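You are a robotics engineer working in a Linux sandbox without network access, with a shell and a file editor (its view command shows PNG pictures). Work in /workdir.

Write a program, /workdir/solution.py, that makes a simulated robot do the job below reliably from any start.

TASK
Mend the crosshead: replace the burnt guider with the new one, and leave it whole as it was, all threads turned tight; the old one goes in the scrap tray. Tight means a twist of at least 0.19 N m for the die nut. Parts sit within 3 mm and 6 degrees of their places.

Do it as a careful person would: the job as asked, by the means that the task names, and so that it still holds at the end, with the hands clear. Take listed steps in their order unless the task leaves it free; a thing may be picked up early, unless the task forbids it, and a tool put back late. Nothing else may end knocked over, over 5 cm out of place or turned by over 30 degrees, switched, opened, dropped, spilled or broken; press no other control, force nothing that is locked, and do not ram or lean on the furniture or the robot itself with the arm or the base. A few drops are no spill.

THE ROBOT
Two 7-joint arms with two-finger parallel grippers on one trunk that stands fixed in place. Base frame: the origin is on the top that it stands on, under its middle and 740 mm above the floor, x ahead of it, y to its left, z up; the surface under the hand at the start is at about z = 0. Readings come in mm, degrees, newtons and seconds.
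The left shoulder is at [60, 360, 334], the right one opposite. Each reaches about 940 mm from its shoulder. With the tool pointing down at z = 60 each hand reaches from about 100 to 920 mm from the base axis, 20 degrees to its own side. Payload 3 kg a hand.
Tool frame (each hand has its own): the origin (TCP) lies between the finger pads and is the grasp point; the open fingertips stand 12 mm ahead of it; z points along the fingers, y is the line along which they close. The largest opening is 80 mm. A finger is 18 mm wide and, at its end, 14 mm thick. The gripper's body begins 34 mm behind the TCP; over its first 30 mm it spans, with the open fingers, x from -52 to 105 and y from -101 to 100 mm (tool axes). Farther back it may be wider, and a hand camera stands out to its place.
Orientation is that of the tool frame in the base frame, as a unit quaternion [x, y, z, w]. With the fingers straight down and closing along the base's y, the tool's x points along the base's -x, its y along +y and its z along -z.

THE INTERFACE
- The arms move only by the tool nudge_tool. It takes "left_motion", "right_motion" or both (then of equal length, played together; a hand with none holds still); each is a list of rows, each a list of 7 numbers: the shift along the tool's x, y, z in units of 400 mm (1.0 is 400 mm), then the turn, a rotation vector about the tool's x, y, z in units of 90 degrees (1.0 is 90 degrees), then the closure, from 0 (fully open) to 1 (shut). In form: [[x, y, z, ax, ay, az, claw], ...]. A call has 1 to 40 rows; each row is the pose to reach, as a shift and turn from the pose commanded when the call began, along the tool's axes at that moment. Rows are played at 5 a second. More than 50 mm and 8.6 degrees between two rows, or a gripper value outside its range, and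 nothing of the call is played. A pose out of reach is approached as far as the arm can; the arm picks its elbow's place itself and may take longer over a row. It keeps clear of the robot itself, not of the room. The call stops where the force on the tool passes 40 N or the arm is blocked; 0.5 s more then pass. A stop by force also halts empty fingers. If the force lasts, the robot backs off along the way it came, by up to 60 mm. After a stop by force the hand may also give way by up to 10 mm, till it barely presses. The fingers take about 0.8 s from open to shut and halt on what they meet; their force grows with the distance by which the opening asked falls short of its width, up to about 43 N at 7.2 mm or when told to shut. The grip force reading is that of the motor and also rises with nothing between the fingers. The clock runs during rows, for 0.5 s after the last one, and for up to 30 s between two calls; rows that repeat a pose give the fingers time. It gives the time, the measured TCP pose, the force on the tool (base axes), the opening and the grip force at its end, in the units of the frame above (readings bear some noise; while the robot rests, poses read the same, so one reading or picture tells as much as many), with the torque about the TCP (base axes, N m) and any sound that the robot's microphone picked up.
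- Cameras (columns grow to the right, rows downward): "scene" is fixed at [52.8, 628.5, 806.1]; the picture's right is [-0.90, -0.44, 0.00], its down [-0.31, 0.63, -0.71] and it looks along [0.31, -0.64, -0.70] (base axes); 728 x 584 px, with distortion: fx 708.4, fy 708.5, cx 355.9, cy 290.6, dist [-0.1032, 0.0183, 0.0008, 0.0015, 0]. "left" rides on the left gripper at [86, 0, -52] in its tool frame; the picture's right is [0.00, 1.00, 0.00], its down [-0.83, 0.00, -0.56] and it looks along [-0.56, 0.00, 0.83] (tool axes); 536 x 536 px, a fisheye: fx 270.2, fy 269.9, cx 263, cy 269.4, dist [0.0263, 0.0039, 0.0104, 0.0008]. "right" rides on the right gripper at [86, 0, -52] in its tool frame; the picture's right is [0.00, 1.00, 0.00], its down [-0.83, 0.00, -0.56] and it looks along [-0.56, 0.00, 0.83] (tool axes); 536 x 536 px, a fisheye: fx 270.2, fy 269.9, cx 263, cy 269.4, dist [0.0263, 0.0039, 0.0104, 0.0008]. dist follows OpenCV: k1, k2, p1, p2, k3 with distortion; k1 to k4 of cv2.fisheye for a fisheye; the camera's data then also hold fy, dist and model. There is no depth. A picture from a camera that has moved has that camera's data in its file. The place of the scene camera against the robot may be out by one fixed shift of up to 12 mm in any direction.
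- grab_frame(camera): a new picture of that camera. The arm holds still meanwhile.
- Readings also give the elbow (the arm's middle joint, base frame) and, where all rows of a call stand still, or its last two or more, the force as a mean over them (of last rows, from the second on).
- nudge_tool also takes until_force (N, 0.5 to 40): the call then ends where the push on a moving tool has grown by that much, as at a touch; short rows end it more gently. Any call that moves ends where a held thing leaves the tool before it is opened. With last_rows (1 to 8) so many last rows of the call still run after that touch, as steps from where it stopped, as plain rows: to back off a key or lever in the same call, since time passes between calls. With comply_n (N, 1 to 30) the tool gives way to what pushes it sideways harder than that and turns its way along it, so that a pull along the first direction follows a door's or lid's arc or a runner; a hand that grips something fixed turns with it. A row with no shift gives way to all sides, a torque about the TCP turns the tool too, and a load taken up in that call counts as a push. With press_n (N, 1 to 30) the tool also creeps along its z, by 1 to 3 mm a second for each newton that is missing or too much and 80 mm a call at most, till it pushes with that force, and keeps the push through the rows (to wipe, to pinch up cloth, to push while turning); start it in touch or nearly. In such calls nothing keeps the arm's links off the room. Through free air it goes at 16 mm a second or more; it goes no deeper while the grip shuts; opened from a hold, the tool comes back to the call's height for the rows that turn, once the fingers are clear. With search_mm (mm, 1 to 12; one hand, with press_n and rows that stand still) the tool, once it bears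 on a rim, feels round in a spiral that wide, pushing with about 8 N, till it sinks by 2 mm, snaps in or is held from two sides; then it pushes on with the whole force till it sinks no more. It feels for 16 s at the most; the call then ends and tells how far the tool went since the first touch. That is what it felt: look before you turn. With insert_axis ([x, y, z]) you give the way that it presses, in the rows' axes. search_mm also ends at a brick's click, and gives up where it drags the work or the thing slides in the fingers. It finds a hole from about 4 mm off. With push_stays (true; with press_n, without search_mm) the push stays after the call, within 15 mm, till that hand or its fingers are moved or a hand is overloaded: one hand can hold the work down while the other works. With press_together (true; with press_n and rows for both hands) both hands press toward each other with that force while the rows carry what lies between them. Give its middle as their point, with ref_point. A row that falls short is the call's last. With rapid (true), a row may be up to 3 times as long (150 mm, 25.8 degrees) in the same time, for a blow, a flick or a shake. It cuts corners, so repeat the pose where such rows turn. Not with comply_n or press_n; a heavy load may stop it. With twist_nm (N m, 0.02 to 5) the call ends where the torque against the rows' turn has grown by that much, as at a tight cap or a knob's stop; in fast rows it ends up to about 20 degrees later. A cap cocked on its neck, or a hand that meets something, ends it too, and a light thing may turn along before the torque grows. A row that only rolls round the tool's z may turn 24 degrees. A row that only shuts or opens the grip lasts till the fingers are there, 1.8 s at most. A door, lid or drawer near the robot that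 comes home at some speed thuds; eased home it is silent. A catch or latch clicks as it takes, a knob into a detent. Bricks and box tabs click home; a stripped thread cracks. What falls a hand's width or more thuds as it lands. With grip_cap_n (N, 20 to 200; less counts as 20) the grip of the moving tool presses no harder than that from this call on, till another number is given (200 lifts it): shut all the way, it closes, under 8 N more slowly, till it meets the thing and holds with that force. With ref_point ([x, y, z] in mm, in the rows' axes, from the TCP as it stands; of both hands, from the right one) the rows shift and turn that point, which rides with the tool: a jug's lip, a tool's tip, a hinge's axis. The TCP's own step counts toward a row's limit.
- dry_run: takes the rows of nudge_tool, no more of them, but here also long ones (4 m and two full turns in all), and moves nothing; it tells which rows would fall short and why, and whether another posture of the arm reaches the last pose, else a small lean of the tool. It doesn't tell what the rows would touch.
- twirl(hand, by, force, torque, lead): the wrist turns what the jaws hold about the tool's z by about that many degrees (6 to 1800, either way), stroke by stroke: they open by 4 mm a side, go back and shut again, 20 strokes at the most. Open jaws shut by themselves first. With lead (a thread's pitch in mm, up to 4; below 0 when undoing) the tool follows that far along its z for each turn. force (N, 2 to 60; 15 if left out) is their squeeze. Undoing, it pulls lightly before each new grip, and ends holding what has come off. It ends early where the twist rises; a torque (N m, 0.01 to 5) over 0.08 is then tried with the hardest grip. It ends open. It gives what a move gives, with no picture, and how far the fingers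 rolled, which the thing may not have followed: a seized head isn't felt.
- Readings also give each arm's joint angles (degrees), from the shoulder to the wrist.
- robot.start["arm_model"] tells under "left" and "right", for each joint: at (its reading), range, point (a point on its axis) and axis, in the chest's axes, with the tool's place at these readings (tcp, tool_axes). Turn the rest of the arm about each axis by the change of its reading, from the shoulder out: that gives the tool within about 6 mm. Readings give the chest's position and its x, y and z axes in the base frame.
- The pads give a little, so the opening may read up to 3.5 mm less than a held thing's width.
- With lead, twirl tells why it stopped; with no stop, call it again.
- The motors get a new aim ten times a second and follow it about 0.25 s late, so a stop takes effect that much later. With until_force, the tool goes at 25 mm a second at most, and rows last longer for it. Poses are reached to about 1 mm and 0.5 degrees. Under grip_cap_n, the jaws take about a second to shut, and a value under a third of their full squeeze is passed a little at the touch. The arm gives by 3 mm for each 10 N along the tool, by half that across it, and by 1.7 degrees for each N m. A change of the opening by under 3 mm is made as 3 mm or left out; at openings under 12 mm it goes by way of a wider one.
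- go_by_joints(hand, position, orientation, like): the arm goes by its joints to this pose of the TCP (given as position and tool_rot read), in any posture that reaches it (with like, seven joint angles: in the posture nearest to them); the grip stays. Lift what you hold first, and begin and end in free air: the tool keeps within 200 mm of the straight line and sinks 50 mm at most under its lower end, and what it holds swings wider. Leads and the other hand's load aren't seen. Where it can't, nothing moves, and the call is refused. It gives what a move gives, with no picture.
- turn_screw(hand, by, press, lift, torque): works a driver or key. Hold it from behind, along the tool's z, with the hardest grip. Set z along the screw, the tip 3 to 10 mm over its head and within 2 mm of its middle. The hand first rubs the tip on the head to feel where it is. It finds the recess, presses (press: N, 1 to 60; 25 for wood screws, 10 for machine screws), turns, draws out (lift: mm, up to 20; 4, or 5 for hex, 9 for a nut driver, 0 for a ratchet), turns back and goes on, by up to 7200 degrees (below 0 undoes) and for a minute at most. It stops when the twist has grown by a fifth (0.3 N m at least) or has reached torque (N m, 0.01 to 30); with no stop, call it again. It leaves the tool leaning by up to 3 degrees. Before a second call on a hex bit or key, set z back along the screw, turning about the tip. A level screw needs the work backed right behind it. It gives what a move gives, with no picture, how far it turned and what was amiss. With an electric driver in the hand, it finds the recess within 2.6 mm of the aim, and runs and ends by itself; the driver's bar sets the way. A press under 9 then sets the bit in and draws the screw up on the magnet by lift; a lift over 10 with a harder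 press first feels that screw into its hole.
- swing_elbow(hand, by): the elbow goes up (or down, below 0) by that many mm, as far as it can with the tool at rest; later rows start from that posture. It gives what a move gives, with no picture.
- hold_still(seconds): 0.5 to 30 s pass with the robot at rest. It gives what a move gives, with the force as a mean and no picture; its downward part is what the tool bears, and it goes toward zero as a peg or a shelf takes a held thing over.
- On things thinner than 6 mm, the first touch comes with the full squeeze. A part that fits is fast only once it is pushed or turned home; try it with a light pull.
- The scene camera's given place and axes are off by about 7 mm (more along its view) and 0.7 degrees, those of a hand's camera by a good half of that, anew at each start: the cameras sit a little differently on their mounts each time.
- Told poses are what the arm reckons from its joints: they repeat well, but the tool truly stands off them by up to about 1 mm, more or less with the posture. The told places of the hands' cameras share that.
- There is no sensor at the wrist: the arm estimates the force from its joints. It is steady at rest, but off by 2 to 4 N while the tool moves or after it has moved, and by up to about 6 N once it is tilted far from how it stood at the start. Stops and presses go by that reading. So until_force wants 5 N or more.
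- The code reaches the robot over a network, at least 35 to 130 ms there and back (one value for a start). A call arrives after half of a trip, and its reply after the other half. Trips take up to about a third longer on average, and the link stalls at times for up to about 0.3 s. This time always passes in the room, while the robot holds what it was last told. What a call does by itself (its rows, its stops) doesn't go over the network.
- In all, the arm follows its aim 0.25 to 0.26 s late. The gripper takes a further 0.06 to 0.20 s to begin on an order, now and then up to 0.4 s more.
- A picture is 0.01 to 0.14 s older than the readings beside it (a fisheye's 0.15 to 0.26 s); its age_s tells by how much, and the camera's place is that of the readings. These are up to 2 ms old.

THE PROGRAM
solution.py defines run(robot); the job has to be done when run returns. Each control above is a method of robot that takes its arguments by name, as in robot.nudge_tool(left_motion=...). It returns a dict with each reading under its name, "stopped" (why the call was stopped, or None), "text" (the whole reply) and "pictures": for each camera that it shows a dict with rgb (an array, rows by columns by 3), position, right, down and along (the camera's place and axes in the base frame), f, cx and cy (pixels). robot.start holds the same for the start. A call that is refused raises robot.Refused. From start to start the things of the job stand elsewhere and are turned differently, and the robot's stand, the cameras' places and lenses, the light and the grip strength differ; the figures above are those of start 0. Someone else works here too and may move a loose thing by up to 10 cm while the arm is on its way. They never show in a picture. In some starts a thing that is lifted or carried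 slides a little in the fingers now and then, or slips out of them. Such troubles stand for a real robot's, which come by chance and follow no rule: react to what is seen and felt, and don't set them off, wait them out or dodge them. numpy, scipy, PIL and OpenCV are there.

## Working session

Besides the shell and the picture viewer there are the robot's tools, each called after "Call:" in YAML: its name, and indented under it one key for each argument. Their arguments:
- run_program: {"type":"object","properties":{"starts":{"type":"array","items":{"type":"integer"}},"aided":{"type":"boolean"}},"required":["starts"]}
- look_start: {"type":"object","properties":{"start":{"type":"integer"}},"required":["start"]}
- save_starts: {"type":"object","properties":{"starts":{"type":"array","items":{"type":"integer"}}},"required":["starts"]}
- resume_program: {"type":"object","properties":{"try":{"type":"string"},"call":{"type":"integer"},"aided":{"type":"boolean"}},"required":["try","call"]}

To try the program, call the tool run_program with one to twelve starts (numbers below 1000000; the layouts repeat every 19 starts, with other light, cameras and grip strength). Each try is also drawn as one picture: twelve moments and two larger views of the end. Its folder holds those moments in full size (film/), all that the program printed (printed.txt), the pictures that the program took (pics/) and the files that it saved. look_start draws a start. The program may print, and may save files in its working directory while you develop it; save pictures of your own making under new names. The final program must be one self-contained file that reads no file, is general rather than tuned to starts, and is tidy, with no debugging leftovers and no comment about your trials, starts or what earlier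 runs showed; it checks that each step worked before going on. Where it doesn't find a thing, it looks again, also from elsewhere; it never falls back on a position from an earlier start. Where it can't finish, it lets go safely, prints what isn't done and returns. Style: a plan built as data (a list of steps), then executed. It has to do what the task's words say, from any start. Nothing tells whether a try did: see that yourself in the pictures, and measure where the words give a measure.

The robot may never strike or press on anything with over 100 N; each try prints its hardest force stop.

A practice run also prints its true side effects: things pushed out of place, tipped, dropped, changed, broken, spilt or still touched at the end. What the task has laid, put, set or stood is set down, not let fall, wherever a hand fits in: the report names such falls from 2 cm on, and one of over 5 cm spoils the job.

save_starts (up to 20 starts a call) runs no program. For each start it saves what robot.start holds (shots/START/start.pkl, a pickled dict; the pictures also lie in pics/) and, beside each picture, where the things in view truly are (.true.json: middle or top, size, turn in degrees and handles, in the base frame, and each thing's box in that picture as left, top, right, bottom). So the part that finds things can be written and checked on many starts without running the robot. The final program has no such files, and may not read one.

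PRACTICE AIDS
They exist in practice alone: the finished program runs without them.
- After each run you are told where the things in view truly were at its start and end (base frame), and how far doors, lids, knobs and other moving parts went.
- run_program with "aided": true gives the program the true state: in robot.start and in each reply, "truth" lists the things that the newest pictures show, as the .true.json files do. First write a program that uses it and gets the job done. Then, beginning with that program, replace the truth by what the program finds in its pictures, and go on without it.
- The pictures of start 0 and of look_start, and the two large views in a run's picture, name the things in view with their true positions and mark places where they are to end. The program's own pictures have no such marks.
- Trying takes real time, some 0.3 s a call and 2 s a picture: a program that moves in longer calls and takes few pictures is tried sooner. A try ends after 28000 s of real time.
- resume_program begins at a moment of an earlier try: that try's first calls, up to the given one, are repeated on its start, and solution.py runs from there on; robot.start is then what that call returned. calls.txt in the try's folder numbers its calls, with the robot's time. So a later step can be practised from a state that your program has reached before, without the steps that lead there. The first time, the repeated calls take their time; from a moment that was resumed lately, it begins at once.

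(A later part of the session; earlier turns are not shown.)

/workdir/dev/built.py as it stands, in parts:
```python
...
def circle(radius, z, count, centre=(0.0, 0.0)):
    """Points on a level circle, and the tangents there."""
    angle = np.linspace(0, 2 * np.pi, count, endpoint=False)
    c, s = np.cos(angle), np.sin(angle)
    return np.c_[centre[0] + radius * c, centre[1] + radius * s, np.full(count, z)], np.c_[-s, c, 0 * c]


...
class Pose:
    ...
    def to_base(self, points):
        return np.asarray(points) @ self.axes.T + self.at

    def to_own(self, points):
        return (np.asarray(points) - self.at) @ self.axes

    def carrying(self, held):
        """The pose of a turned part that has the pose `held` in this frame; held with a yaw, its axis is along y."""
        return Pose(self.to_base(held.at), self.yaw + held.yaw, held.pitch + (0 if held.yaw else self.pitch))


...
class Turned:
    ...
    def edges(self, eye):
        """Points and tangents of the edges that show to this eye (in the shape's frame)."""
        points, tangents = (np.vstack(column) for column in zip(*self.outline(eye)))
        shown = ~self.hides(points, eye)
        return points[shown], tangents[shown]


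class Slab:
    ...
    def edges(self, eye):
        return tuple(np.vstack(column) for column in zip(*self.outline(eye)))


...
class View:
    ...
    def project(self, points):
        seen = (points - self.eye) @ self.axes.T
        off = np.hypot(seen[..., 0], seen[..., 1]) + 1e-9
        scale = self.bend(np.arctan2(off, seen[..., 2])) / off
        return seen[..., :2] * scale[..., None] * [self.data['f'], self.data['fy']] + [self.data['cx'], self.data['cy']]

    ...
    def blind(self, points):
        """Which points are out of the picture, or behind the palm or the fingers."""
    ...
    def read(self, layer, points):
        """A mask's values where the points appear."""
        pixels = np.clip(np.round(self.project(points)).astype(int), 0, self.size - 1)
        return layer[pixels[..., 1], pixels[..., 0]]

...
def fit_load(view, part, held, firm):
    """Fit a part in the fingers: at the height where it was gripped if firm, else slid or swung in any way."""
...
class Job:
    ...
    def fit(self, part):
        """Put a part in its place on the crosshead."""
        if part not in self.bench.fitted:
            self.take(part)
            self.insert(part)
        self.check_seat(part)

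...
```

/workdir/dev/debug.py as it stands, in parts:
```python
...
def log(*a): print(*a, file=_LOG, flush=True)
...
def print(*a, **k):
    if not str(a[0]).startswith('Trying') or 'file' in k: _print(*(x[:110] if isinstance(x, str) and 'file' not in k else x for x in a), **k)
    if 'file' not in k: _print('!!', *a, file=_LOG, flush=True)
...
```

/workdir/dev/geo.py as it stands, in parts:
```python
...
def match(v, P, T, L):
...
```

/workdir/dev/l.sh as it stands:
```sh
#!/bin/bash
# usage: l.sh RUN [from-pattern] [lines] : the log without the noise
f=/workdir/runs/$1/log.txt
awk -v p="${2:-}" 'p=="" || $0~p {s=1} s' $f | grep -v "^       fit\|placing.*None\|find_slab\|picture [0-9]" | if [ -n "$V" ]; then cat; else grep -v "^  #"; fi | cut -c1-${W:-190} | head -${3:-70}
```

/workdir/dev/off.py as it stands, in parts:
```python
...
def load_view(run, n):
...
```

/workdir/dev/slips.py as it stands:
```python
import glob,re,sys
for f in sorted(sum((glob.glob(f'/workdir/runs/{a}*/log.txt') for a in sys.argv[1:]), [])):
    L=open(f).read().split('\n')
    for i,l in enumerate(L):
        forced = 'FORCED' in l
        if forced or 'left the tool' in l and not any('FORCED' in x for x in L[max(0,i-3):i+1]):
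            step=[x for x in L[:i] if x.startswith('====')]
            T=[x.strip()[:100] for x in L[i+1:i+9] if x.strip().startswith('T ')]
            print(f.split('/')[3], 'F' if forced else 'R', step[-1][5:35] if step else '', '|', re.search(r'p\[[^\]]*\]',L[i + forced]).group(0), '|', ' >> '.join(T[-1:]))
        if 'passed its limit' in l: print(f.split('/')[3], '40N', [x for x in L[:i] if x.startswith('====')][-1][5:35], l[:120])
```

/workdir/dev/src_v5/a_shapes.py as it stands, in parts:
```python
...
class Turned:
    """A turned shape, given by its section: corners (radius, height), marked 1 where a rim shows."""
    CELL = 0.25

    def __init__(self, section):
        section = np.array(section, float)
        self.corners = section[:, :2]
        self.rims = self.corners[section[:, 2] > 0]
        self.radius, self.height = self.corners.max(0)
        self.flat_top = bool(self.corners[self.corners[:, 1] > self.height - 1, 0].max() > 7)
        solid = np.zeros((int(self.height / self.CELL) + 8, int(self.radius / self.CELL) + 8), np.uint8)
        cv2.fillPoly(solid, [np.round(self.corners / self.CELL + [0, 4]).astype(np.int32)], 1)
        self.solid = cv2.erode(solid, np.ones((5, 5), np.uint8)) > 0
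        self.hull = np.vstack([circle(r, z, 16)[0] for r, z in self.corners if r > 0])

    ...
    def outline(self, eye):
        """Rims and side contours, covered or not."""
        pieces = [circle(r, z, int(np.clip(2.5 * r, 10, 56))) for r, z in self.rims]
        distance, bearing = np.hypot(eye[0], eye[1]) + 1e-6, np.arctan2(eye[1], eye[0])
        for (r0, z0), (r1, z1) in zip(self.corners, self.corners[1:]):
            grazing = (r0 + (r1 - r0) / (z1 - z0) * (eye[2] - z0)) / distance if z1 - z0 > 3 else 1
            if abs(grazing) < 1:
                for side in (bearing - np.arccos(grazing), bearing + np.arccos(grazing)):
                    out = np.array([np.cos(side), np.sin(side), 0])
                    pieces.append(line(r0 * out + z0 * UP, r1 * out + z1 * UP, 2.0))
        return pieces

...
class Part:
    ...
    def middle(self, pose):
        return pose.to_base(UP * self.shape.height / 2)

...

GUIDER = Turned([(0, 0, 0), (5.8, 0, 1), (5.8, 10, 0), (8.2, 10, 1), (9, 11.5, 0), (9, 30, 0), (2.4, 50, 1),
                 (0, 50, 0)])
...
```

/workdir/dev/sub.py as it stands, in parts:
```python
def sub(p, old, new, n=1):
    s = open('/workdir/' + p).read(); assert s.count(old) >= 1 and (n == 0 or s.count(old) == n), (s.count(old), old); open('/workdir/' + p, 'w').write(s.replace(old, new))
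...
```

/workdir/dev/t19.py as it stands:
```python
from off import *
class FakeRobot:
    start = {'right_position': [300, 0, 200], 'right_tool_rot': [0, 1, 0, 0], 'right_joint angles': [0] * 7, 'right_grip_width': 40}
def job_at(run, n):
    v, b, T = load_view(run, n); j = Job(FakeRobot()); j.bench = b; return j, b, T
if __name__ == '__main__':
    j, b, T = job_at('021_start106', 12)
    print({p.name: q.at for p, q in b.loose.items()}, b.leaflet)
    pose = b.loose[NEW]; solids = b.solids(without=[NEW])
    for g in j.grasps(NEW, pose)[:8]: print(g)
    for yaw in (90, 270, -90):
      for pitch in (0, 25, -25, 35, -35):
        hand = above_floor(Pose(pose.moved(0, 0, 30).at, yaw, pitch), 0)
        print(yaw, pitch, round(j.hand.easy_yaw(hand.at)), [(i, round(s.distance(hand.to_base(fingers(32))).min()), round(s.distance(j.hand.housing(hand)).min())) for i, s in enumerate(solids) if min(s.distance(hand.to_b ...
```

```bash
cd /workdir; W=200 dev/l.sh 036_start192 FORCED 30; echo; W=200 dev/l.sh 036_start201 "step 7" 75
```

```text
!! FORCED DROP new guider row 1 in ['insert']
      T new guider [201, 245, 11] y-165 t110
!! Trying again: the new guider has slipped from the fingers.
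>> recover  the new guider has slipped from the fingers
>> unload 
>> retrieve  new guider
    sight_head   -> P([254.8 150.    0. ] y-0 p0.0)
    height_on_head  new guider  -> None
>> search  new guider [256.7 148.7 119.1]
    anywhere new guider -> P([204.3 215.5   9. ] y97 p90.0) 0.61
>> take  new guider
    choose_grasp  new guider P([204.3 215.5   9. ] y97 p90.0) -> None
>> make_room  new guider
    choose_grasp  new guider P([204.3 215.5   9. ] y97 p90.0) -> None
    choose_grasp  new guider P([204.3 215.5   9. ] y97 p90.0) -> None
    choose_grasp  new guider P([204.3 215.5   9. ] y97 p90.0) -> None
    choose_grasp  new guider P([204.3 215.5   9. ] y97 p90.0) -> None
    choose_grasp  new guider P([204.3 215.5   9. ] y97 p90.0) -> None
!! Trying again: the new guider cannot be gripped where it seems to be.
>> recover  the new guider cannot be gripped where it seems to be
>> retrieve  new guider
    sight_head   -> P([254.3 149.9   0. ] y-0 p0.0)
    height_on_head  new guider  -> None
>> search  new guider [204.3 215.5   9. ]
   dry runs short: 72
    anywhere new guider -> P([206.7 214.6   9. ] y460 p90.0) 0.63
>> take  new guider
    choose_grasp  new guider P([206.7 214.6   9. ] y460 p90.0) -> None
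>> make_room  new guider
    choose_grasp  new guider P([206.7 214.6   9. ] y460 p90.0) -> None

==== step 7 fit the new guider (after call 159, t 315.7)
>> take  new guider
    choose_grasp  new guider P([359.8  12.    9. ] y269 p90.0) -> G(P([359.2 -21.2  16.2] y89 p-25.0) o46 held P([ 27.1  -0.  -20.5] y0 p-65.0))
    near new guider P([359.8  12.    9. ] y269 p90.0) -> P([359.   14.8   9. ] y270 p90.0) 0.80
      T new guider [359, -12, 90] y1 t90
>> insert  new guider
    placing  P([304.8  99.5  99. ] y0 p0.0) -> P([297.8 101.4 107.2] y165 p65.0)
   dry runs short: 2
      T new guider [305, 100, 135] y42 t0
    fit_load  new guider P([ 27.1  -0.  -20.5] y0 p-65.0) True -> Fit([0. 0. 0. 0.] m0.00)
    fit_load  new guider P([ 27.1  -0.  -20.5] y0 p-65.0) False -> Fit([ -3.6   0.5   6.2 -10.2] m0.76)
      T new guider [306, 100, 185] y42 t0
    fit_load  new guider P([ 27.1  -0.  -20.5] y0 p-65.0) False -> Fit([ -3.9   0.4   8.5 -18.3] m0.58)
    sight_head   -> P([304.5 100.1   0. ] y-0 p0.0)
      T new guider [310, 98, 119] y42 t10
      T new guider [311, 99, 115] y42 t12
      T new guider [308, 97, 110] y42 t11
      T new guider [308, 97, 132] y42 t11
>> park 
    placing  P([340. -40.   9.] y0 p-90.0) -> P([342.  -42.5  15.4] y120 p-14.8)
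      T new guider [340, -38, 86] y24 t80
    is_bare   [340. -40.   9.] -> True
      T new guider [339, -39, 31] y24 t80
      T new guider [341, -38, 11] y24 t80
      T new guider [340, -38, 10] y28 t86
      T new guider [341, -38, 9] y30 t90
!! Trying again: the new guider does not go down on its seat.
>> recover  the new guider does not go down on its seat
>> take  new guider
    choose_grasp  new guider P([327.5 -17.6   9. ] y300 p90.0) -> G(P([344.1 -46.4  16.2] y120 p-25.0) o46 held P([ 27.1  -0.  -20.5] y0 p-65.0))
    near new guider P([327.5 -17.6   9. ] y300 p90.0) -> P([327.4 -16.2   9. ] y301 p90.0) 0.72
      T new guider [340, -39, 89] y30 t90
>> insert  new guider
    placing  P([304.8  99.5  99. ] y0 p0.0) -> P([297.8 101.4 107.2] y165 p65.0)
   dry runs short: 1
      T new guider [306, 99, 134] y42 t0
    fit_load  new guider P([ 27.1  -0.  -20.5] y0 p-65.0) True -> Fit([0. 0. 0. 0.] m0.00)
    fit_load  new guider P([ 27.1  -0.  -20.5] y0 p-65.0) False -> Fit([-0.8  0.   6.4 20.2] m0.59)
      T new guider [306, 99, 184] y42 t0
    fit_load  new guider P([ 27.1  -0.  -20.5] y0 p-65.0) False -> Fit([-1.8 -0.1  6.8 20.2] m0.63)
    sight_head   -> P([304.5 100.1   0. ] y-0 p0.0)
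      T new guider [305, 100, 115] y43 t21
      T new guider [306, 100, 109] y43 t21
      T new guider [311, 99, 103] y44 t16
      T new guider [311, 99, 127] y43 t16
>> park 
    placing  P([430.  20.  25.] y0 p-0.0) -> P([432.2  17.7  28.1] y-45 p44.8)
      T new guider [430, 20, 97] y-167 t16
    fit_load  new guider P([ 17.6   0.  -22.2] y0 p-44.8) True -> Fit([0. 0. 0. 0.] m0.00)
    fit_load  new guider P([ 17.6   0.  -22.2] y0 p-44.8) False -> Fit([ -0.3   0.3  -2.5 -14.5] m0.80)
      T new guider [430, 20, 148] y-167 t16
    fit_load  new guider P([ 17.6   0.  -22.2] y0 p-44.8) False -> Fit([  1.8   0.2  -4.1 -15.4] m0.95)
    is_bare   [430.  20.  25.] -> True
      T new guider [430, 20, 149] y-168 t2
      T new guider [433, 22, 53] y-168 t3; leaflet [631, 15, 133] y-93 t0
!! Trying again: the new guider met something on its way down.
>> recover  the new guider met something on its way down
>> take  new guider
>> insert  new guider
>> park 
    placing  P([430. -70.  25.] y0 p-0.0) -> P([430.3 -64.5  29.1] y90 p59.3)
      T new guider [431, -71, 100] y-33 t2
    fit_load  new guider P([ 22.2   0.3 -19.6] y0 p-59.3) True -> Fit([-2.2 -0.7 -0.   0.1] m0.91)
    fit_load  new guider P([ 22.2   0.3 -19.6] y0 p-59.3) False -> Fit([ 1.5 -0.7 -2.6 -0.8] m0.95)
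    is_bare   [430. -70.  25.] -> True
      T new guider [430, -71, 41] y-33 t2
      T new guider [430, -70, 25] y-33 t1
!! Trying again: the new guider met something on its way down.
>> recover  the new guider met something on its way down
>> take  new guider
>> insert  new guider
>> park 
    placing  P([ 355. -130.   25.] y0 p-0.0) -> P([ 356.3 -123.5   27.2] y75 p59.2)
      T new guider [355, -130, 99] y-48 t1
    fit_load  new guider P([ 19.9  -0.4 -19.7] y0 p-59.2) True -> Fit([ 0.1 -0.2 -0.   0.4] m0.88)
```

```bash
cd /workdir; grep -n "fit_load  new guider\|picture" runs/036_start201/log.txt | grep -B1 "new guider" | cut -c1-150 | head -12; echo; grep -h -A2 "fit_load  new guider P(\[ 2" runs/03[0-5]*/log.txt | grep fit_load | cut -c1-150; cat dev/vw.py dev/off.py
```

```text
281:  #173 picture 26
282:    fit_load  new guider P([ 27.1  -0.  -20.5] y0 p-65.0) True -> Fit([0. 0. 0. 0.] m0.00)
283:    fit_load  new guider P([ 27.1  -0.  -20.5] y0 p-65.0) False -> Fit([ -3.6   0.5   6.2 -10.2] m0.76)
286:  #175 picture 27
287:    fit_load  new guider P([ 27.1  -0.  -20.5] y0 p-65.0) False -> Fit([ -3.9   0.4   8.5 -18.3] m0.58)
--
348:  #204 picture 30
349:    fit_load  new guider P([ 27.1  -0.  -20.5] y0 p-65.0) True -> Fit([0. 0. 0. 0.] m0.00)
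350:    fit_load  new guider P([ 27.1  -0.  -20.5] y0 p-65.0) False -> Fit([-0.8  0.   6.4 20.2] m0.59)
353:  #206 picture 31
354:    fit_load  new guider P([ 27.1  -0.  -20.5] y0 p-65.0) False -> Fit([-1.8 -0.1  6.8 20.2] m0.63)
369:  #214 picture 32

    fit_load  new guider P([ 27.1   0.  -20.5] y0 p-65.0) True -> Fit([ 1.  -0.3  0.  -1.7] m0.00)
    fit_load  new guider P([ 27.1   0.  -20.5] y0 p-65.0) False -> Fit([-2.2 -0.3  5.1 -9.9] m0.67)
    fit_load  new guider P([ 27.1   0.  -20.5] y0 p-65.0) False -> Fit([-2.1 -0.4  3.7 27.6] m0.61)
    fit_load  new guider P([ 27.1   0.  -20.5] y0 p-65.0) True -> Fit([ 0.1  0.3  0.  -0.5] m0.97)
    fit_load  new guider P([ 27.1   0.  -20.5] y0 p-65.0) False -> Fit([-0.5  0.4  0.3 -0.3] m0.97)
# usage: vw.py run n1 n2 ... : montage of the program's pictures
import sys, pickle, cv2, numpy as np
ims = [pickle.load(open(f'/workdir/runs/{sys.argv[1]}/view{int(n):02d}.pkl', 'rb'))['pic']['rgb'][:, :, ::-1] for n in sys.argv[2:]]
while len(ims) % 2 and len(ims) > 1: ims.append(ims[0] * 0)
cv2.imwrite('/tmp/m.png', np.vstack([np.hstack(ims[i:i + 2]) for i in range(0, len(ims), 2)]))
import sys, pickle, time, glob, os
src = ''.join(open(f).read() for f in sorted(glob.glob('/workdir/src/*.py')))
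open('/workdir/dev/built.py', 'w').write(src)
sys.path.insert(0, '/workdir/dev')
from built import *
np.set_printoptions(suppress=True, linewidth=200, precision=2)
def hand_pose(rep, h='right'):
    M = Rotation.from_quat(rep[h + '_tool_rot']).as_matrix() @ np.diag([-1., 1, -1])
    return Pose(np.array(rep[h + '_position']), np.degrees(np.arctan2(-M[0, 1], M[1, 1])), np.degrees(np.arctan2(-M[2, 0], M[2, 2])))
def views_of(s, mount=np.zeros(6)):
    out, T = pickle.load(open(f'/workdir/data/{s}.pkl', 'rb'))
    return [View(p, hand_pose(r), r['right_grip_width'], mount) for _, p, r in out], T
def paint(v):
    m = v.data['rgb'].copy() // 2
    for k, c in (('mat', (0, 70, 0)), ('blue', (0, 0, 255)), ('red', (255, 0, 0)), ('white', (255, 255, 255)), ('brass', (255, 255, 0))): m[v.colours[k]] = c
    px = grid(np.arange(536), np.arange(536))[:, ::-1].reshape(536, 536, 2)
    b = v.blind(v.on_level(px, 0)); m[b] = m[b] // 2 + np.uint8([80, 0, 80])
    return m[:, :, ::-1]
NAMES = {p.name: p for p in (NUT, RING, DIE, CARRIER, BURNT, NEW)}
def load_view(run, n):
    d = pickle.load(open(f'/workdir/runs/{run}/view{n:02d}.pkl', 'rb')); s = d['state']
    U = lambda p: p and Pose(*p); b = Bench()
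    b.head, b.tray, b.holder, b.leaflet = (U(s[k]) for k in ('head', 'tray', 'holder', 'leaflet'))
    b.fitted = [NAMES.get(n, CARRIER) for n in s['fitted']]; b.loose = {NAMES.get(n, CARRIER): U(p) for n, p in s['loose'].items()}; b.nut_tight = s['tight']
    v = View(d['pic'], Pose(*d['hand']), d['opening'], d['mount'])
    v.load = [Solid.of(NAMES[s['part']], v.hand.carrying(U(s['held'])))] if s['part'] else []
    v.part, v.held = NAMES.get(s['part']), U(s['held'])
    return v, b, d['truth']
def draw(v, shape, pose, im=None, c=(0,255,255)):
    im = v.data['rgb'][:, :, ::-1].copy() if im is None else im
    k = im.shape[0] / 536
    P, _ = shape.edges(pose.to_own(v.eye)); P = pose.to_base(P); P = P[~v.blind(P)]
    for u in v.project(P): cv2.circle(im, tuple(np.round(((u + .5) * k - .5) * 4).astype(int)), 3, c, -1, cv2.LINE_AA, 2)
    return im
```

```bash
cd /workdir/dev; grep -n "fit_load  new guider\|picture" ../runs/034_start30/log.txt | grep -B1 "new guider" | cut -c1-150; cat > t26.py <<'EOF'
from off import *
ims = []
for run, n in [a.split(':') for a in sys.argv[1:]]:
    v, b, T = load_view(run, int(n))
    im = cv2.resize(v.data['rgb'][:, :, ::-1], None, fx=4, fy=4, interpolation=cv2.INTER_CUBIC)
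    pose = v.hand.carrying(v.held)
    P, _ = v.part.shape.edges(pose.to_own(v.eye)); P = pose.to_base(P)
    for u, bl in zip(v.project(P), v.blind(P)): cv2.circle(im, tuple(np.round(((u + .5) * 4 - .5) * 4).astype(int)), 5, (0, 0, 255) if bl else (0, 255, 255), -1, cv2.LINE_AA, 2)
    c = (v.project(v.hand.at) * 4).astype(int)
    ims.append(im[c[1] - 330:c[1] + 230, c[0] - 280:c[0] + 280])
cv2.imwrite('/tmp/m.png', np.hstack(ims))
EOF
python t26.py 036_start201:26 036_start201:30
```

```text
245:  #146 picture 18
246:    fit_load  new guider P([ 27.1   0.  -20.5] y0 p-65.0) True -> Fit([ 0.1  0.3  0.  -0.5] m0.97)
247:    fit_load  new guider P([ 27.1   0.  -20.5] y0 p-65.0) False -> Fit([-0.5  0.4  0.3 -0.3] m0.97)
```

View /tmp/m.png

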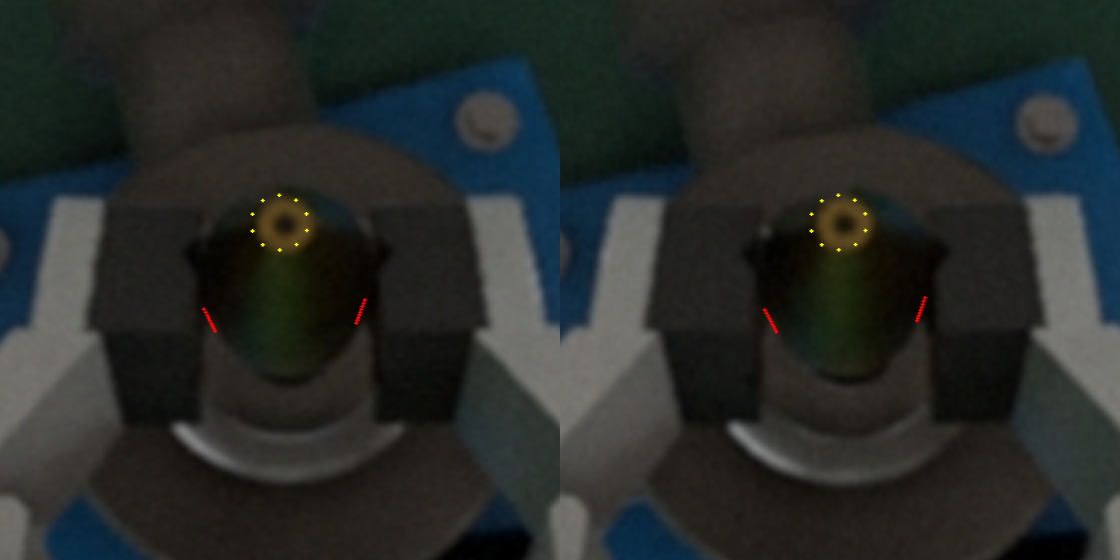

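```bash
cd /workdir/dev; cat > t27.py <<'EOF'
# fit_load on all saved views with a held guider at hover
from off import *
import re
from multiprocessing import Pool
def one(a):
    run, n = a
    v, b, T = load_view(run, n)
    if v.part.shape is not GUIDER: return None
    f, s = fit_load(v, v.part, v.held, True), fit_load(v, v.part, v.held, False)
    t = T.get(v.part.name)
    err = lambda fit: v.part.middle(v.hand.carrying(fit.pose)) - t['centre']
    return f"{run}:{n} {v.part.name[:5]} p{v.held.pitch:.0f} firm {f.values} m{f.match:.2f} e{err(f).round(1)} | slid {s.values.round(1)} m{s.match:.2f} tilt {t['tilt']}", abs(v.held.pitch) > 10 or f.match < 0.6 or (abs(s.values[2]) > 3 and s.match > f.match + 0.08)
jobs = []
for f in sorted(glob.glob('/workdir/runs/03[0-6]*/log.txt')):
    L = open(f).read().split('\n')
    for i, l in enumerate(L):
        m = re.match(r'  #\d+ picture (\d+)', l)
        if m and 'fit_load' in L[i + 1] and 'guider' in L[i + 1] and 'True' in L[i + 1]: jobs.append((f.split('/')[3], int(m.group(1))))
with Pool(8) as p:
    R = [r for r in p.map(one, jobs) if r]
print(len(R))
for r in R:
    if r[1]: print(r[0])
EOF
python - <<'EOF'
from sub import sub
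A='src/a_shapes.py'
sub(A, '''    """A turned shape, given by its section: corners (radius, height), marked 1 where a rim shows."""''',
'''    """A turned shape, given by its section: corners (radius, height, mark).

    The mark is 1 where a rim shows, and 2 for a shoulder that shows only against the background.
    """''')
sub(A, "        self.rims = self.corners[section[:, 2] > 0]\n", "        self.rims, self.shoulders = self.corners[section[:, 2] == 1], np.flatnonzero(section[:, 2] == 2)\n")
sub(A, "        distance, bearing = np.hypot", '''        for index in self.shoulders:
            points, tangents = circle(*self.corners[index], 24)
            sight = np.c_[np.cross(eye - points, tangents)[:, 2], eye[2] - points[:, 2]]
            below, above = (sight @ [up, -out] > 0 for out, up in np.diff(self.corners[index - 1:index + 2], axis=0))
            pieces.append((points[below != above], tangents[below != above]))
        distance, bearing = np.hypot''')
sub(A, "(9, 11.5, 0), (9, 30, 0)", "(9, 11.5, 0), (9, 30, 2)")
EOF
nproc; python t26.py 036_start201:26 036_start201:30; time python t27.py
```

```text
2
59
032_start106:15 burnt p-0 firm [ 1.02 -0.51 -0.01 -0.01] m0.52 e[-0.6  0.3  0.9] | slid [-1.7 -0.6  1.3 -4. ] m0.57 tilt 1
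032_start106:18 new g p-65 firm [ 0.56 -0.39  0.01 -0.17] m0.91 e[ 0.1  0.1 -2.1] | slid [-7.6  0.3 11.5  0.3] m0.69 tilt 0
032_start107:15 burnt p-0 firm [ 1.23 -0.14  0.01 -0.  ] m0.51 e[-0.2  0.7  0.4] | slid [-4.8 -0.2  4.5 -3.7] m0.60 tilt 2
032_start107:19 new g p-0 firm [-0.55 -0.6  -0.01 -0.01] m0.57 e[0.7 0.5 0.4] | slid [ 0.8 -0.7 -0.5 -1.7] m0.60 tilt 2
032_start110:15 burnt p-0 firm [-0.66  0.46 -0.01  0.  ] m0.50 e[-0.9  0.5  0.3] | slid [-5.1  0.4  4.1 -1.7] m0.64 tilt 2
032_start110:19 new g p-15 firm [ 0.03  0.63 -0.03 -0.33] m0.73 e[-0.9  0.9 -0.5] | slid [ 1.1  0.6 -0.9 -0.1] m0.75 tilt 1
032_start123:15 burnt p-0 firm [ 0.78 -0.29  0.03  0.  ] m0.56 e[-0.5 -0.2  0. ] | slid [-1.6 -0.4  1.2 -3. ] m0.67 tilt 1
032_start126:15 burnt p-0 firm [0.13 0.02 0.01 0.  ] m0.54 e[0.8 0.6 0.8] | slid [-4.1  0.1  3.4 -1.9] m0.63 tilt 2
032_start129:18 burnt p-0 firm [0.17 0.06 0.02 0.  ] m0.46 e[ 0.1  0.6 -0.2] | slid [-2.6  0.2  1.7 -3.4] m0.55 tilt 2
032_start129:26 new g p-0 firm [0.37 1.   0.02 0.  ] m0.59 e[-1.   0.5  0.1] | slid [-0.7  1.   1.1 -0.4] m0.69 tilt 1
032_start39:18 new g p65 firm [0.61 0.23 0.02 0.92] m0.64 e[0.6 0.2 0.8] | slid [-0.6  0.3  1.6  4.7] m0.72 tilt 1
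032_start39:19 new g p66 firm [-0.72  0.08 -0.02  0.65] m0.66 e[-0.1  0.1  0.3] | slid [ 1.5  0.1 -3.  -7.4] m0.71 tilt 1
032_start74:18 new g p15 firm [ 1.32 -0.29  0.04  0.15] m0.66 e[-0.7  1.7 -0.1] | slid [ 2.4 -0.3 -0.4  4.1] m0.70 tilt 1
032_start84:15 burnt p-0 firm [ 0.45  0.32 -0.01 -0.01] m0.49 e[ 0.8  0.9 -0.5] | slid [-5.   0.3  4.3 -2.8] m0.63 tilt 1
032_start84:19 new g p-0 firm [ 0.08  0.91  0.01 -0.  ] m0.56 e[-1.5  1.8  0.8] | slid [ 4.1  0.2 -4.8 -1.9] m0.62 tilt 1
034_start115:25 new g p65 firm [ 1.6  -0.96  0.01  0.11] m0.55 e[0.6 0.2 0.6] | slid [ 1.7 -0.6  0.3  5. ] m0.70 tilt 0
034_start30:18 new g p-65 firm [ 0.28  0.31 -0.01 -0.67] m0.84 e[-0.1 -0.2 -0.1] | slid [ 1.3  0.4 -0.6 -1. ] m0.89 tilt 1
036_start190:21 new g p15 firm [-0.76 -0.21  0.01  0.15] m0.65 e[0.5 0.1 1.2] | slid [ 1.9 -0.6 -3.1  0.8] m0.75 tilt 1
036_start191:18 new g p65 firm [-0.14  1.02  0.01 -0.52] m0.57 e[ 0.1 -0.7  0. ] | slid [-0.7  1.   1.6  4.6] m0.60 tilt 1
036_start192:15 burnt p-0 firm [ 1.35  0.38  0.   -0.01] m0.51 e[0.6 1.  0.3] | slid [ 1.1  0.1 -2.2 -5.2] m0.56 tilt 1
036_start195:23 new g p-0 firm [ 2.43  0.75 -0.01 -0.01] m0.59 e[-1.7  2.2 -0.5] | slid [ 1.1  0.9  0.1 -3.9] m0.73 tilt 1
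036_start197:15 burnt p-0 firm [1.25 0.34 0.03 0.  ] m0.57 e[0.7 2.1 0.3] | slid [-3.2  0.1  1.8  2.2] m0.62 tilt 2
036_start197:18 new g p15 firm [ 2.14 -0.1   0.01  0.04] m0.76 e[-1.3  2.7  0.3] | slid [ 3.5 -0.1 -0.5  3. ] m0.81 tilt 0
036_start198:22 new g p-0 firm [ 1.45  0.04  0.02 -0.  ] m0.42 e[-1.2  3.  -0.5] | slid [ 2.6 -0.  -2.8 -5. ] m0.55 tilt 2
036_start201:26 new g p-65 firm [ 0.6   0.43  0.   -0.59] m0.76 e[-0.1 -0.2 -0.7] | slid [ -3.1   0.5   5.8 -10.4] m0.74 tilt 0
036_start201:30 new g p-65 firm [ 0.59  0.41  0.   -1.03] m0.81 e[-0.8  0.3  0.8] | slid [ -0.4   0.4   3.5 -10.2] m0.60 tilt 0
036_start201:32 new g p-45 firm [-2.27  0.   -0.02 -0.18] m0.19 e[-0.7  1.1  9.7] | slid [  3.7   0.2  -5.1 -15.7] m0.84 tilt 16
036_start201:34 new g p-59 firm [-2.21 -0.69 -0.03  0.09] m0.70 e[-0.2  0.1  6.9] | slid [ 4.7 -0.8 -4.7 -1.7] m0.80 tilt 2
036_start201:35 new g p-59 firm [ 0.16 -0.17 -0.01  0.42] m0.70 e[0.1 0.3 7.1] | slid [ 5.9 -0.4 -3.7 -1. ] m0.83 tilt 1
036_start201:36 new g p-59 firm [-0.3  -0.08 -0.01  0.75] m0.57 e[0.5 0.1 7.4] | slid [ 5.6  0.  -3.7 -0.6] m0.86 tilt 1
real	0m7.563s
user	0m14.368s
sys	0m0.461s
```

View /tmp/m.png

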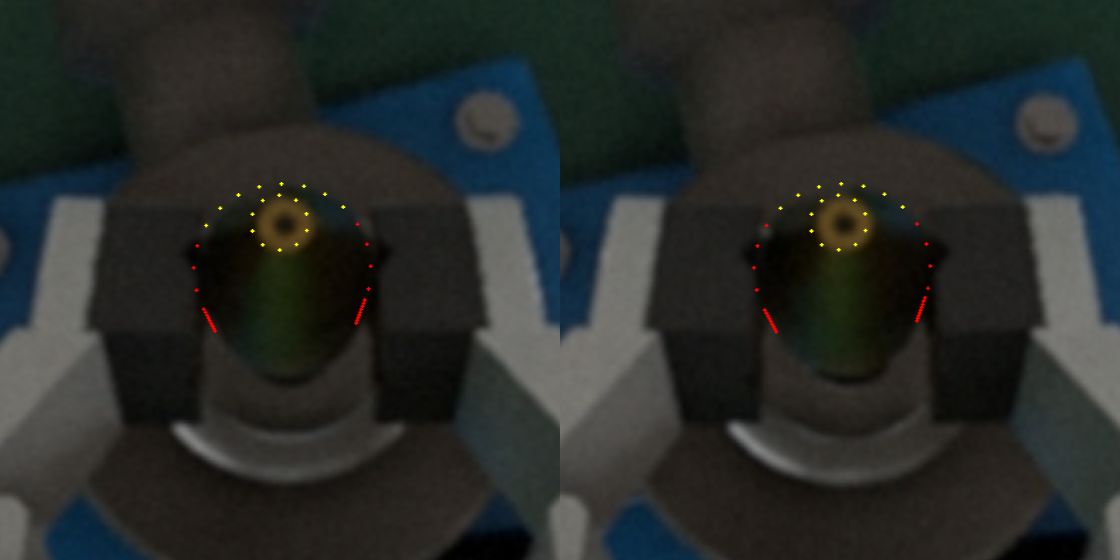

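```bash
cd /workdir; python dev/slips.py 00 01 02 03 2>/dev/null | grep " R " | cut -c1-170; V= W=170 dev/l.sh 036_start201 "step 11" 24
```

```text
013_start39 R step 3 take off the die nut (a | p[205.2, 149.4, 211.8] | 
017_start74 R step 7 fit the new guider (aft | p[202.0, 115.2, 102.4] | T new guider [203, 114, 25] y-6 t0
020_start84 R step 6 put the burnt guider in | p[328.5, -81.6, 154.8] | T burnt guider [322, -38, 25] y-113 t0
021_start100 R step 7 fit the new guider (aft | p[301.4, 36.9, 112.8] | T new guider [277, 32, 9] y-83 t90
021_start101 R step 2 unscrew the die nut and | p[376.6, 185.1, 235.0] | T die nut [454, 262, 36] y-13 t180
021_start107 R step 2 unscrew the die nut and | p[255.9, 199.1, 206.0] | T die nut [255, 200, 123] y13 t0
021_start109 R step 3 take off the pressure r | p[357.2, 40.6, 185.3] | T crosshead die [152, -4, 13] y18 t90; pressure ring [501, 55, 19] y11 t90
021_start110 R step 11 put on the die nut (af | p[254.9, 1.4, 218.2] | T die nut [255, 0, 123] y-102 t0
023_start109 R step 9 fit the die (after call | p[339.3, 17.5, 97.8] | T crosshead die [253, 43, 13] y-18 t90
024_start109 R step 8 fit the die carrier (af | p[326.1, 34.0, 135.1] | T die carrier [190, -112, 19] y93 t90; crosshead die [125, -8, 13] y-172 t90
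024_start109 R step 8 fit the die carrier (af | p[199.3, -111.4, 100.1] | 
025_start109 R step 9 fit the die (after call | p[383.5, -341.4, 184.5] | T crosshead die [414, -395, 13] y29 t90
031_start109 R step 2 unscrew the die nut and | p[305.3, 150.0, 206.3] | T die nut [305, 150, 123] y13 t0
031_start109 R step 3 take off the pressure r | p[304.7, 149.6, 168.3] | 
032_start101 R step 2 unscrew the die nut and | p[400.0, 201.3, 134.4] | T die nut [445, 343, 26] y-136 t90
032_start129 R step 3 take off the pressure r | p[400.2, 100.2, 105.2] | T pressure ring [400, 99, 6] y-80 t0
032_start129 R step 7 fit the new guider (aft | p[146.0, -116.0, 114.6] | T new guider [145, -119, 25] y-140 t0
032_start129 R step 9 fit the die (after call | p[401.0, 201.3, 178.6] | T crosshead die [402, 201, 17] y-17 t0
032_start84 R step 10 fit the pressure ring  | p[340.9, 219.3, 92.8] | T pressure ring [346, 220, 6] y-72 t0
034_start115 R step 7 fit the new guider (aft | p[312.5, 85.7, 97.1] | T new guider [335, 81, 9] y90 t90
034_start115 R step 8 fit the die carrier (af | p[504.8, -280.6, 111.7] | 
036_start190 R step 10 fit the pressure ring  | p[445.8, 78.7, 82.5] | T pressure ring [450, 83, 6] y-59 t0
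036_start190 R step 11 put on the die nut (af | p[145.9, 2.7, 131.0] | T die nut [146, 6, 36] y-58 t0
036_start194 R step 3 take off the pressure r | p[312.2, 153.8, 38.2] | T pressure ring [312, 154, 6] y-55 t0
036_start194 R step 9 fit the die (after call | p[443.6, 67.6, 103.1] | T crosshead die [445, 63, 17] y-90 t0
036_start199 R step 11 put on the die nut (af | p[310.1, -71.5, 130.3] | T die nut [307, -71, 36] y-124 t0
036_start201 R step 10 fit the pressure ring  | p[402.5, 159.0, 194.7] | T pressure ring [433, 173, 6] y-98 t0
==== step 11 put on the die nut (after call 353, t 616.3)
>> take  die nut
    choose_grasp  die nut P([189.7  78.6  26. ] y364 p90.0) -> G(P([223.8  80.7  32.8] y4 p-15.0) o80 held P([-34.8  -0.    2.3] y0 p105.0))
    near die nut P([189.7  78.6  26. ] y364 p90.0) -> P([192.8  78.8  26. ] y364 p90.0) 0.33
!! Trying again: the die nut is not where it was.
>> recover  the die nut is not where it was
>> retrieve  die nut
>> search  die nut [189.7  78.6  26. ]
    anywhere die nut -> P([189.8  77.7  26. ] y10 p90.0) 0.54
>> take  die nut
    choose_grasp  die nut P([189.8  77.7  26. ] y10 p90.0) -> G(P([225.3  83.9  33. ] y10 p0.0) o80 held P([-36.  -0.  -7.] y0 p90.0))
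    near die nut P([189.8  77.7  26. ] y10 p90.0) -> P([190.1  78.3  26. ] y11 p90.0) 0.35
!! Trying again: the die nut is not where it was.
>> recover  the die nut is not where it was
>> retrieve  die nut
>> search  die nut [189.8  77.7  26. ]
    anywhere die nut -> P([189.9  77.7  26. ] y370 p90.0) 0.52
>> take  die nut
    choose_grasp  die nut P([189.9  77.7  26. ] y370 p90.0) -> G(P([222.4  83.7  32.3] y10 p-25.0) o80 held P([-32.6   0.    8.2] y0 p115.0))
    near die nut P([189.9  77.7  26. ] y370 p90.0) -> P([261.1  92.6  26. ] y551 p90.0) 0.38
!! Trying again: the die nut is not where it was.
>> recover  the die nut is not where it was
>> retrieve  die nut
>> search  die nut [189.9  77.7  26. ]
```

```bash
cd /workdir/dev; cat t20.py; grep -n "== 90\|pitch == 0\|% 180" ../src/*.py | cut -c1-170
```

```text
# Monte Carlo: how often has a fallen part no grasp?
from t19 import *
import sys
rng = np.random.default_rng(1)
runs = sorted(os.path.basename(d) for d in glob.glob('/workdir/runs/021_*'))
def sample(j, b, part, zone):
    for _ in range(200):
        if zone == 'head': a, r = rng.uniform(0, 2 * np.pi), rng.uniform(50, 150); at = b.head.at + [r * np.cos(a), r * np.sin(a), 0]
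        elif zone == 'tray': at = b.tray.to_base([rng.uniform(-55, 55), rng.uniform(-45, 45), 0])
        elif zone == 'leaflet': at = b.leaflet.to_base([-rng.uniform(5, 40), rng.uniform(-200, 200), 0])
        if zone == 'leaflet' and np.linalg.norm(at[:2] - j.hand.shoulder) > 800: continue
        g = b.ground(at); pose = part.posed(at + UP * (g + part.shape.radius + 0.3), rng.uniform(0, 360), 90)
        P = pose.to_base(part.shape.hull)
        if min(s.distance(P).min() for s in b.solids(without=[part])) > -0.1: return pose
def has(j, part, pose):
    for k, grips in enumerate((j.working_grips, j.makeshift_grips)):
        if any(True for _ in j.grasps(part, pose, grips)): return k
    return 2
for part in (NEW, DIE, CARRIER, RING, NUT):
    for zone in ('head', 'tray', 'leaflet'):
        res = [0, 0, 0]
        for run in runs[::2]:
            j, b, T = job_at(run, 8); b.loose = {}; b.fitted = [NEW]
            if not b.tray: continue
            for _ in range(int(sys.argv[1])):
                pose = sample(j, b, part, zone)
                if pose: res[has(j, part, pose)] += 1
        print(part.name, zone, 'working/makeshift/none', res, flush=True)
../src/a_shapes.py:200:        return [pose, self.posed(self.middle(pose), pose.yaw + 180, 90)] if pose.pitch == 90 else [pose]
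../src/c_bench.py:149:                height = shape.radius if pitch == 90 else shape.height / 2
../src/c_bench.py:164:            facing = pose.to_base(points)[:, 2] > pose.to_base(UP * z)[2] + radius / 2 * (pose.pitch == 90) - 1
../src/c_bench.py:170:        if self.part is NUT and pose.pitch == 0:
../src/c_bench.py:172:        if self.part is NUT and pose.pitch == 90:
../src/c_bench.py:194:        pose = settle(self.views, shape, guess, self.hidden, shape.height / 2, turns=guess.pitch % 180).pose
../src/c_bench.py:204:        standing, lying = ([pose for pose, _ in rated if (pose.pitch == 90) == lies] for lies in (False, True))
../src/e_job.py:261:        if pose.pitch == 90:
../src/e_job.py:262:            attitudes = [(pose.yaw % 180 + half_turns + skew, pitch, 3 * abs(skew)) for half_turns, skew, pitch in
../src/e_job.py:277:        lies = pose.pitch == 90
```

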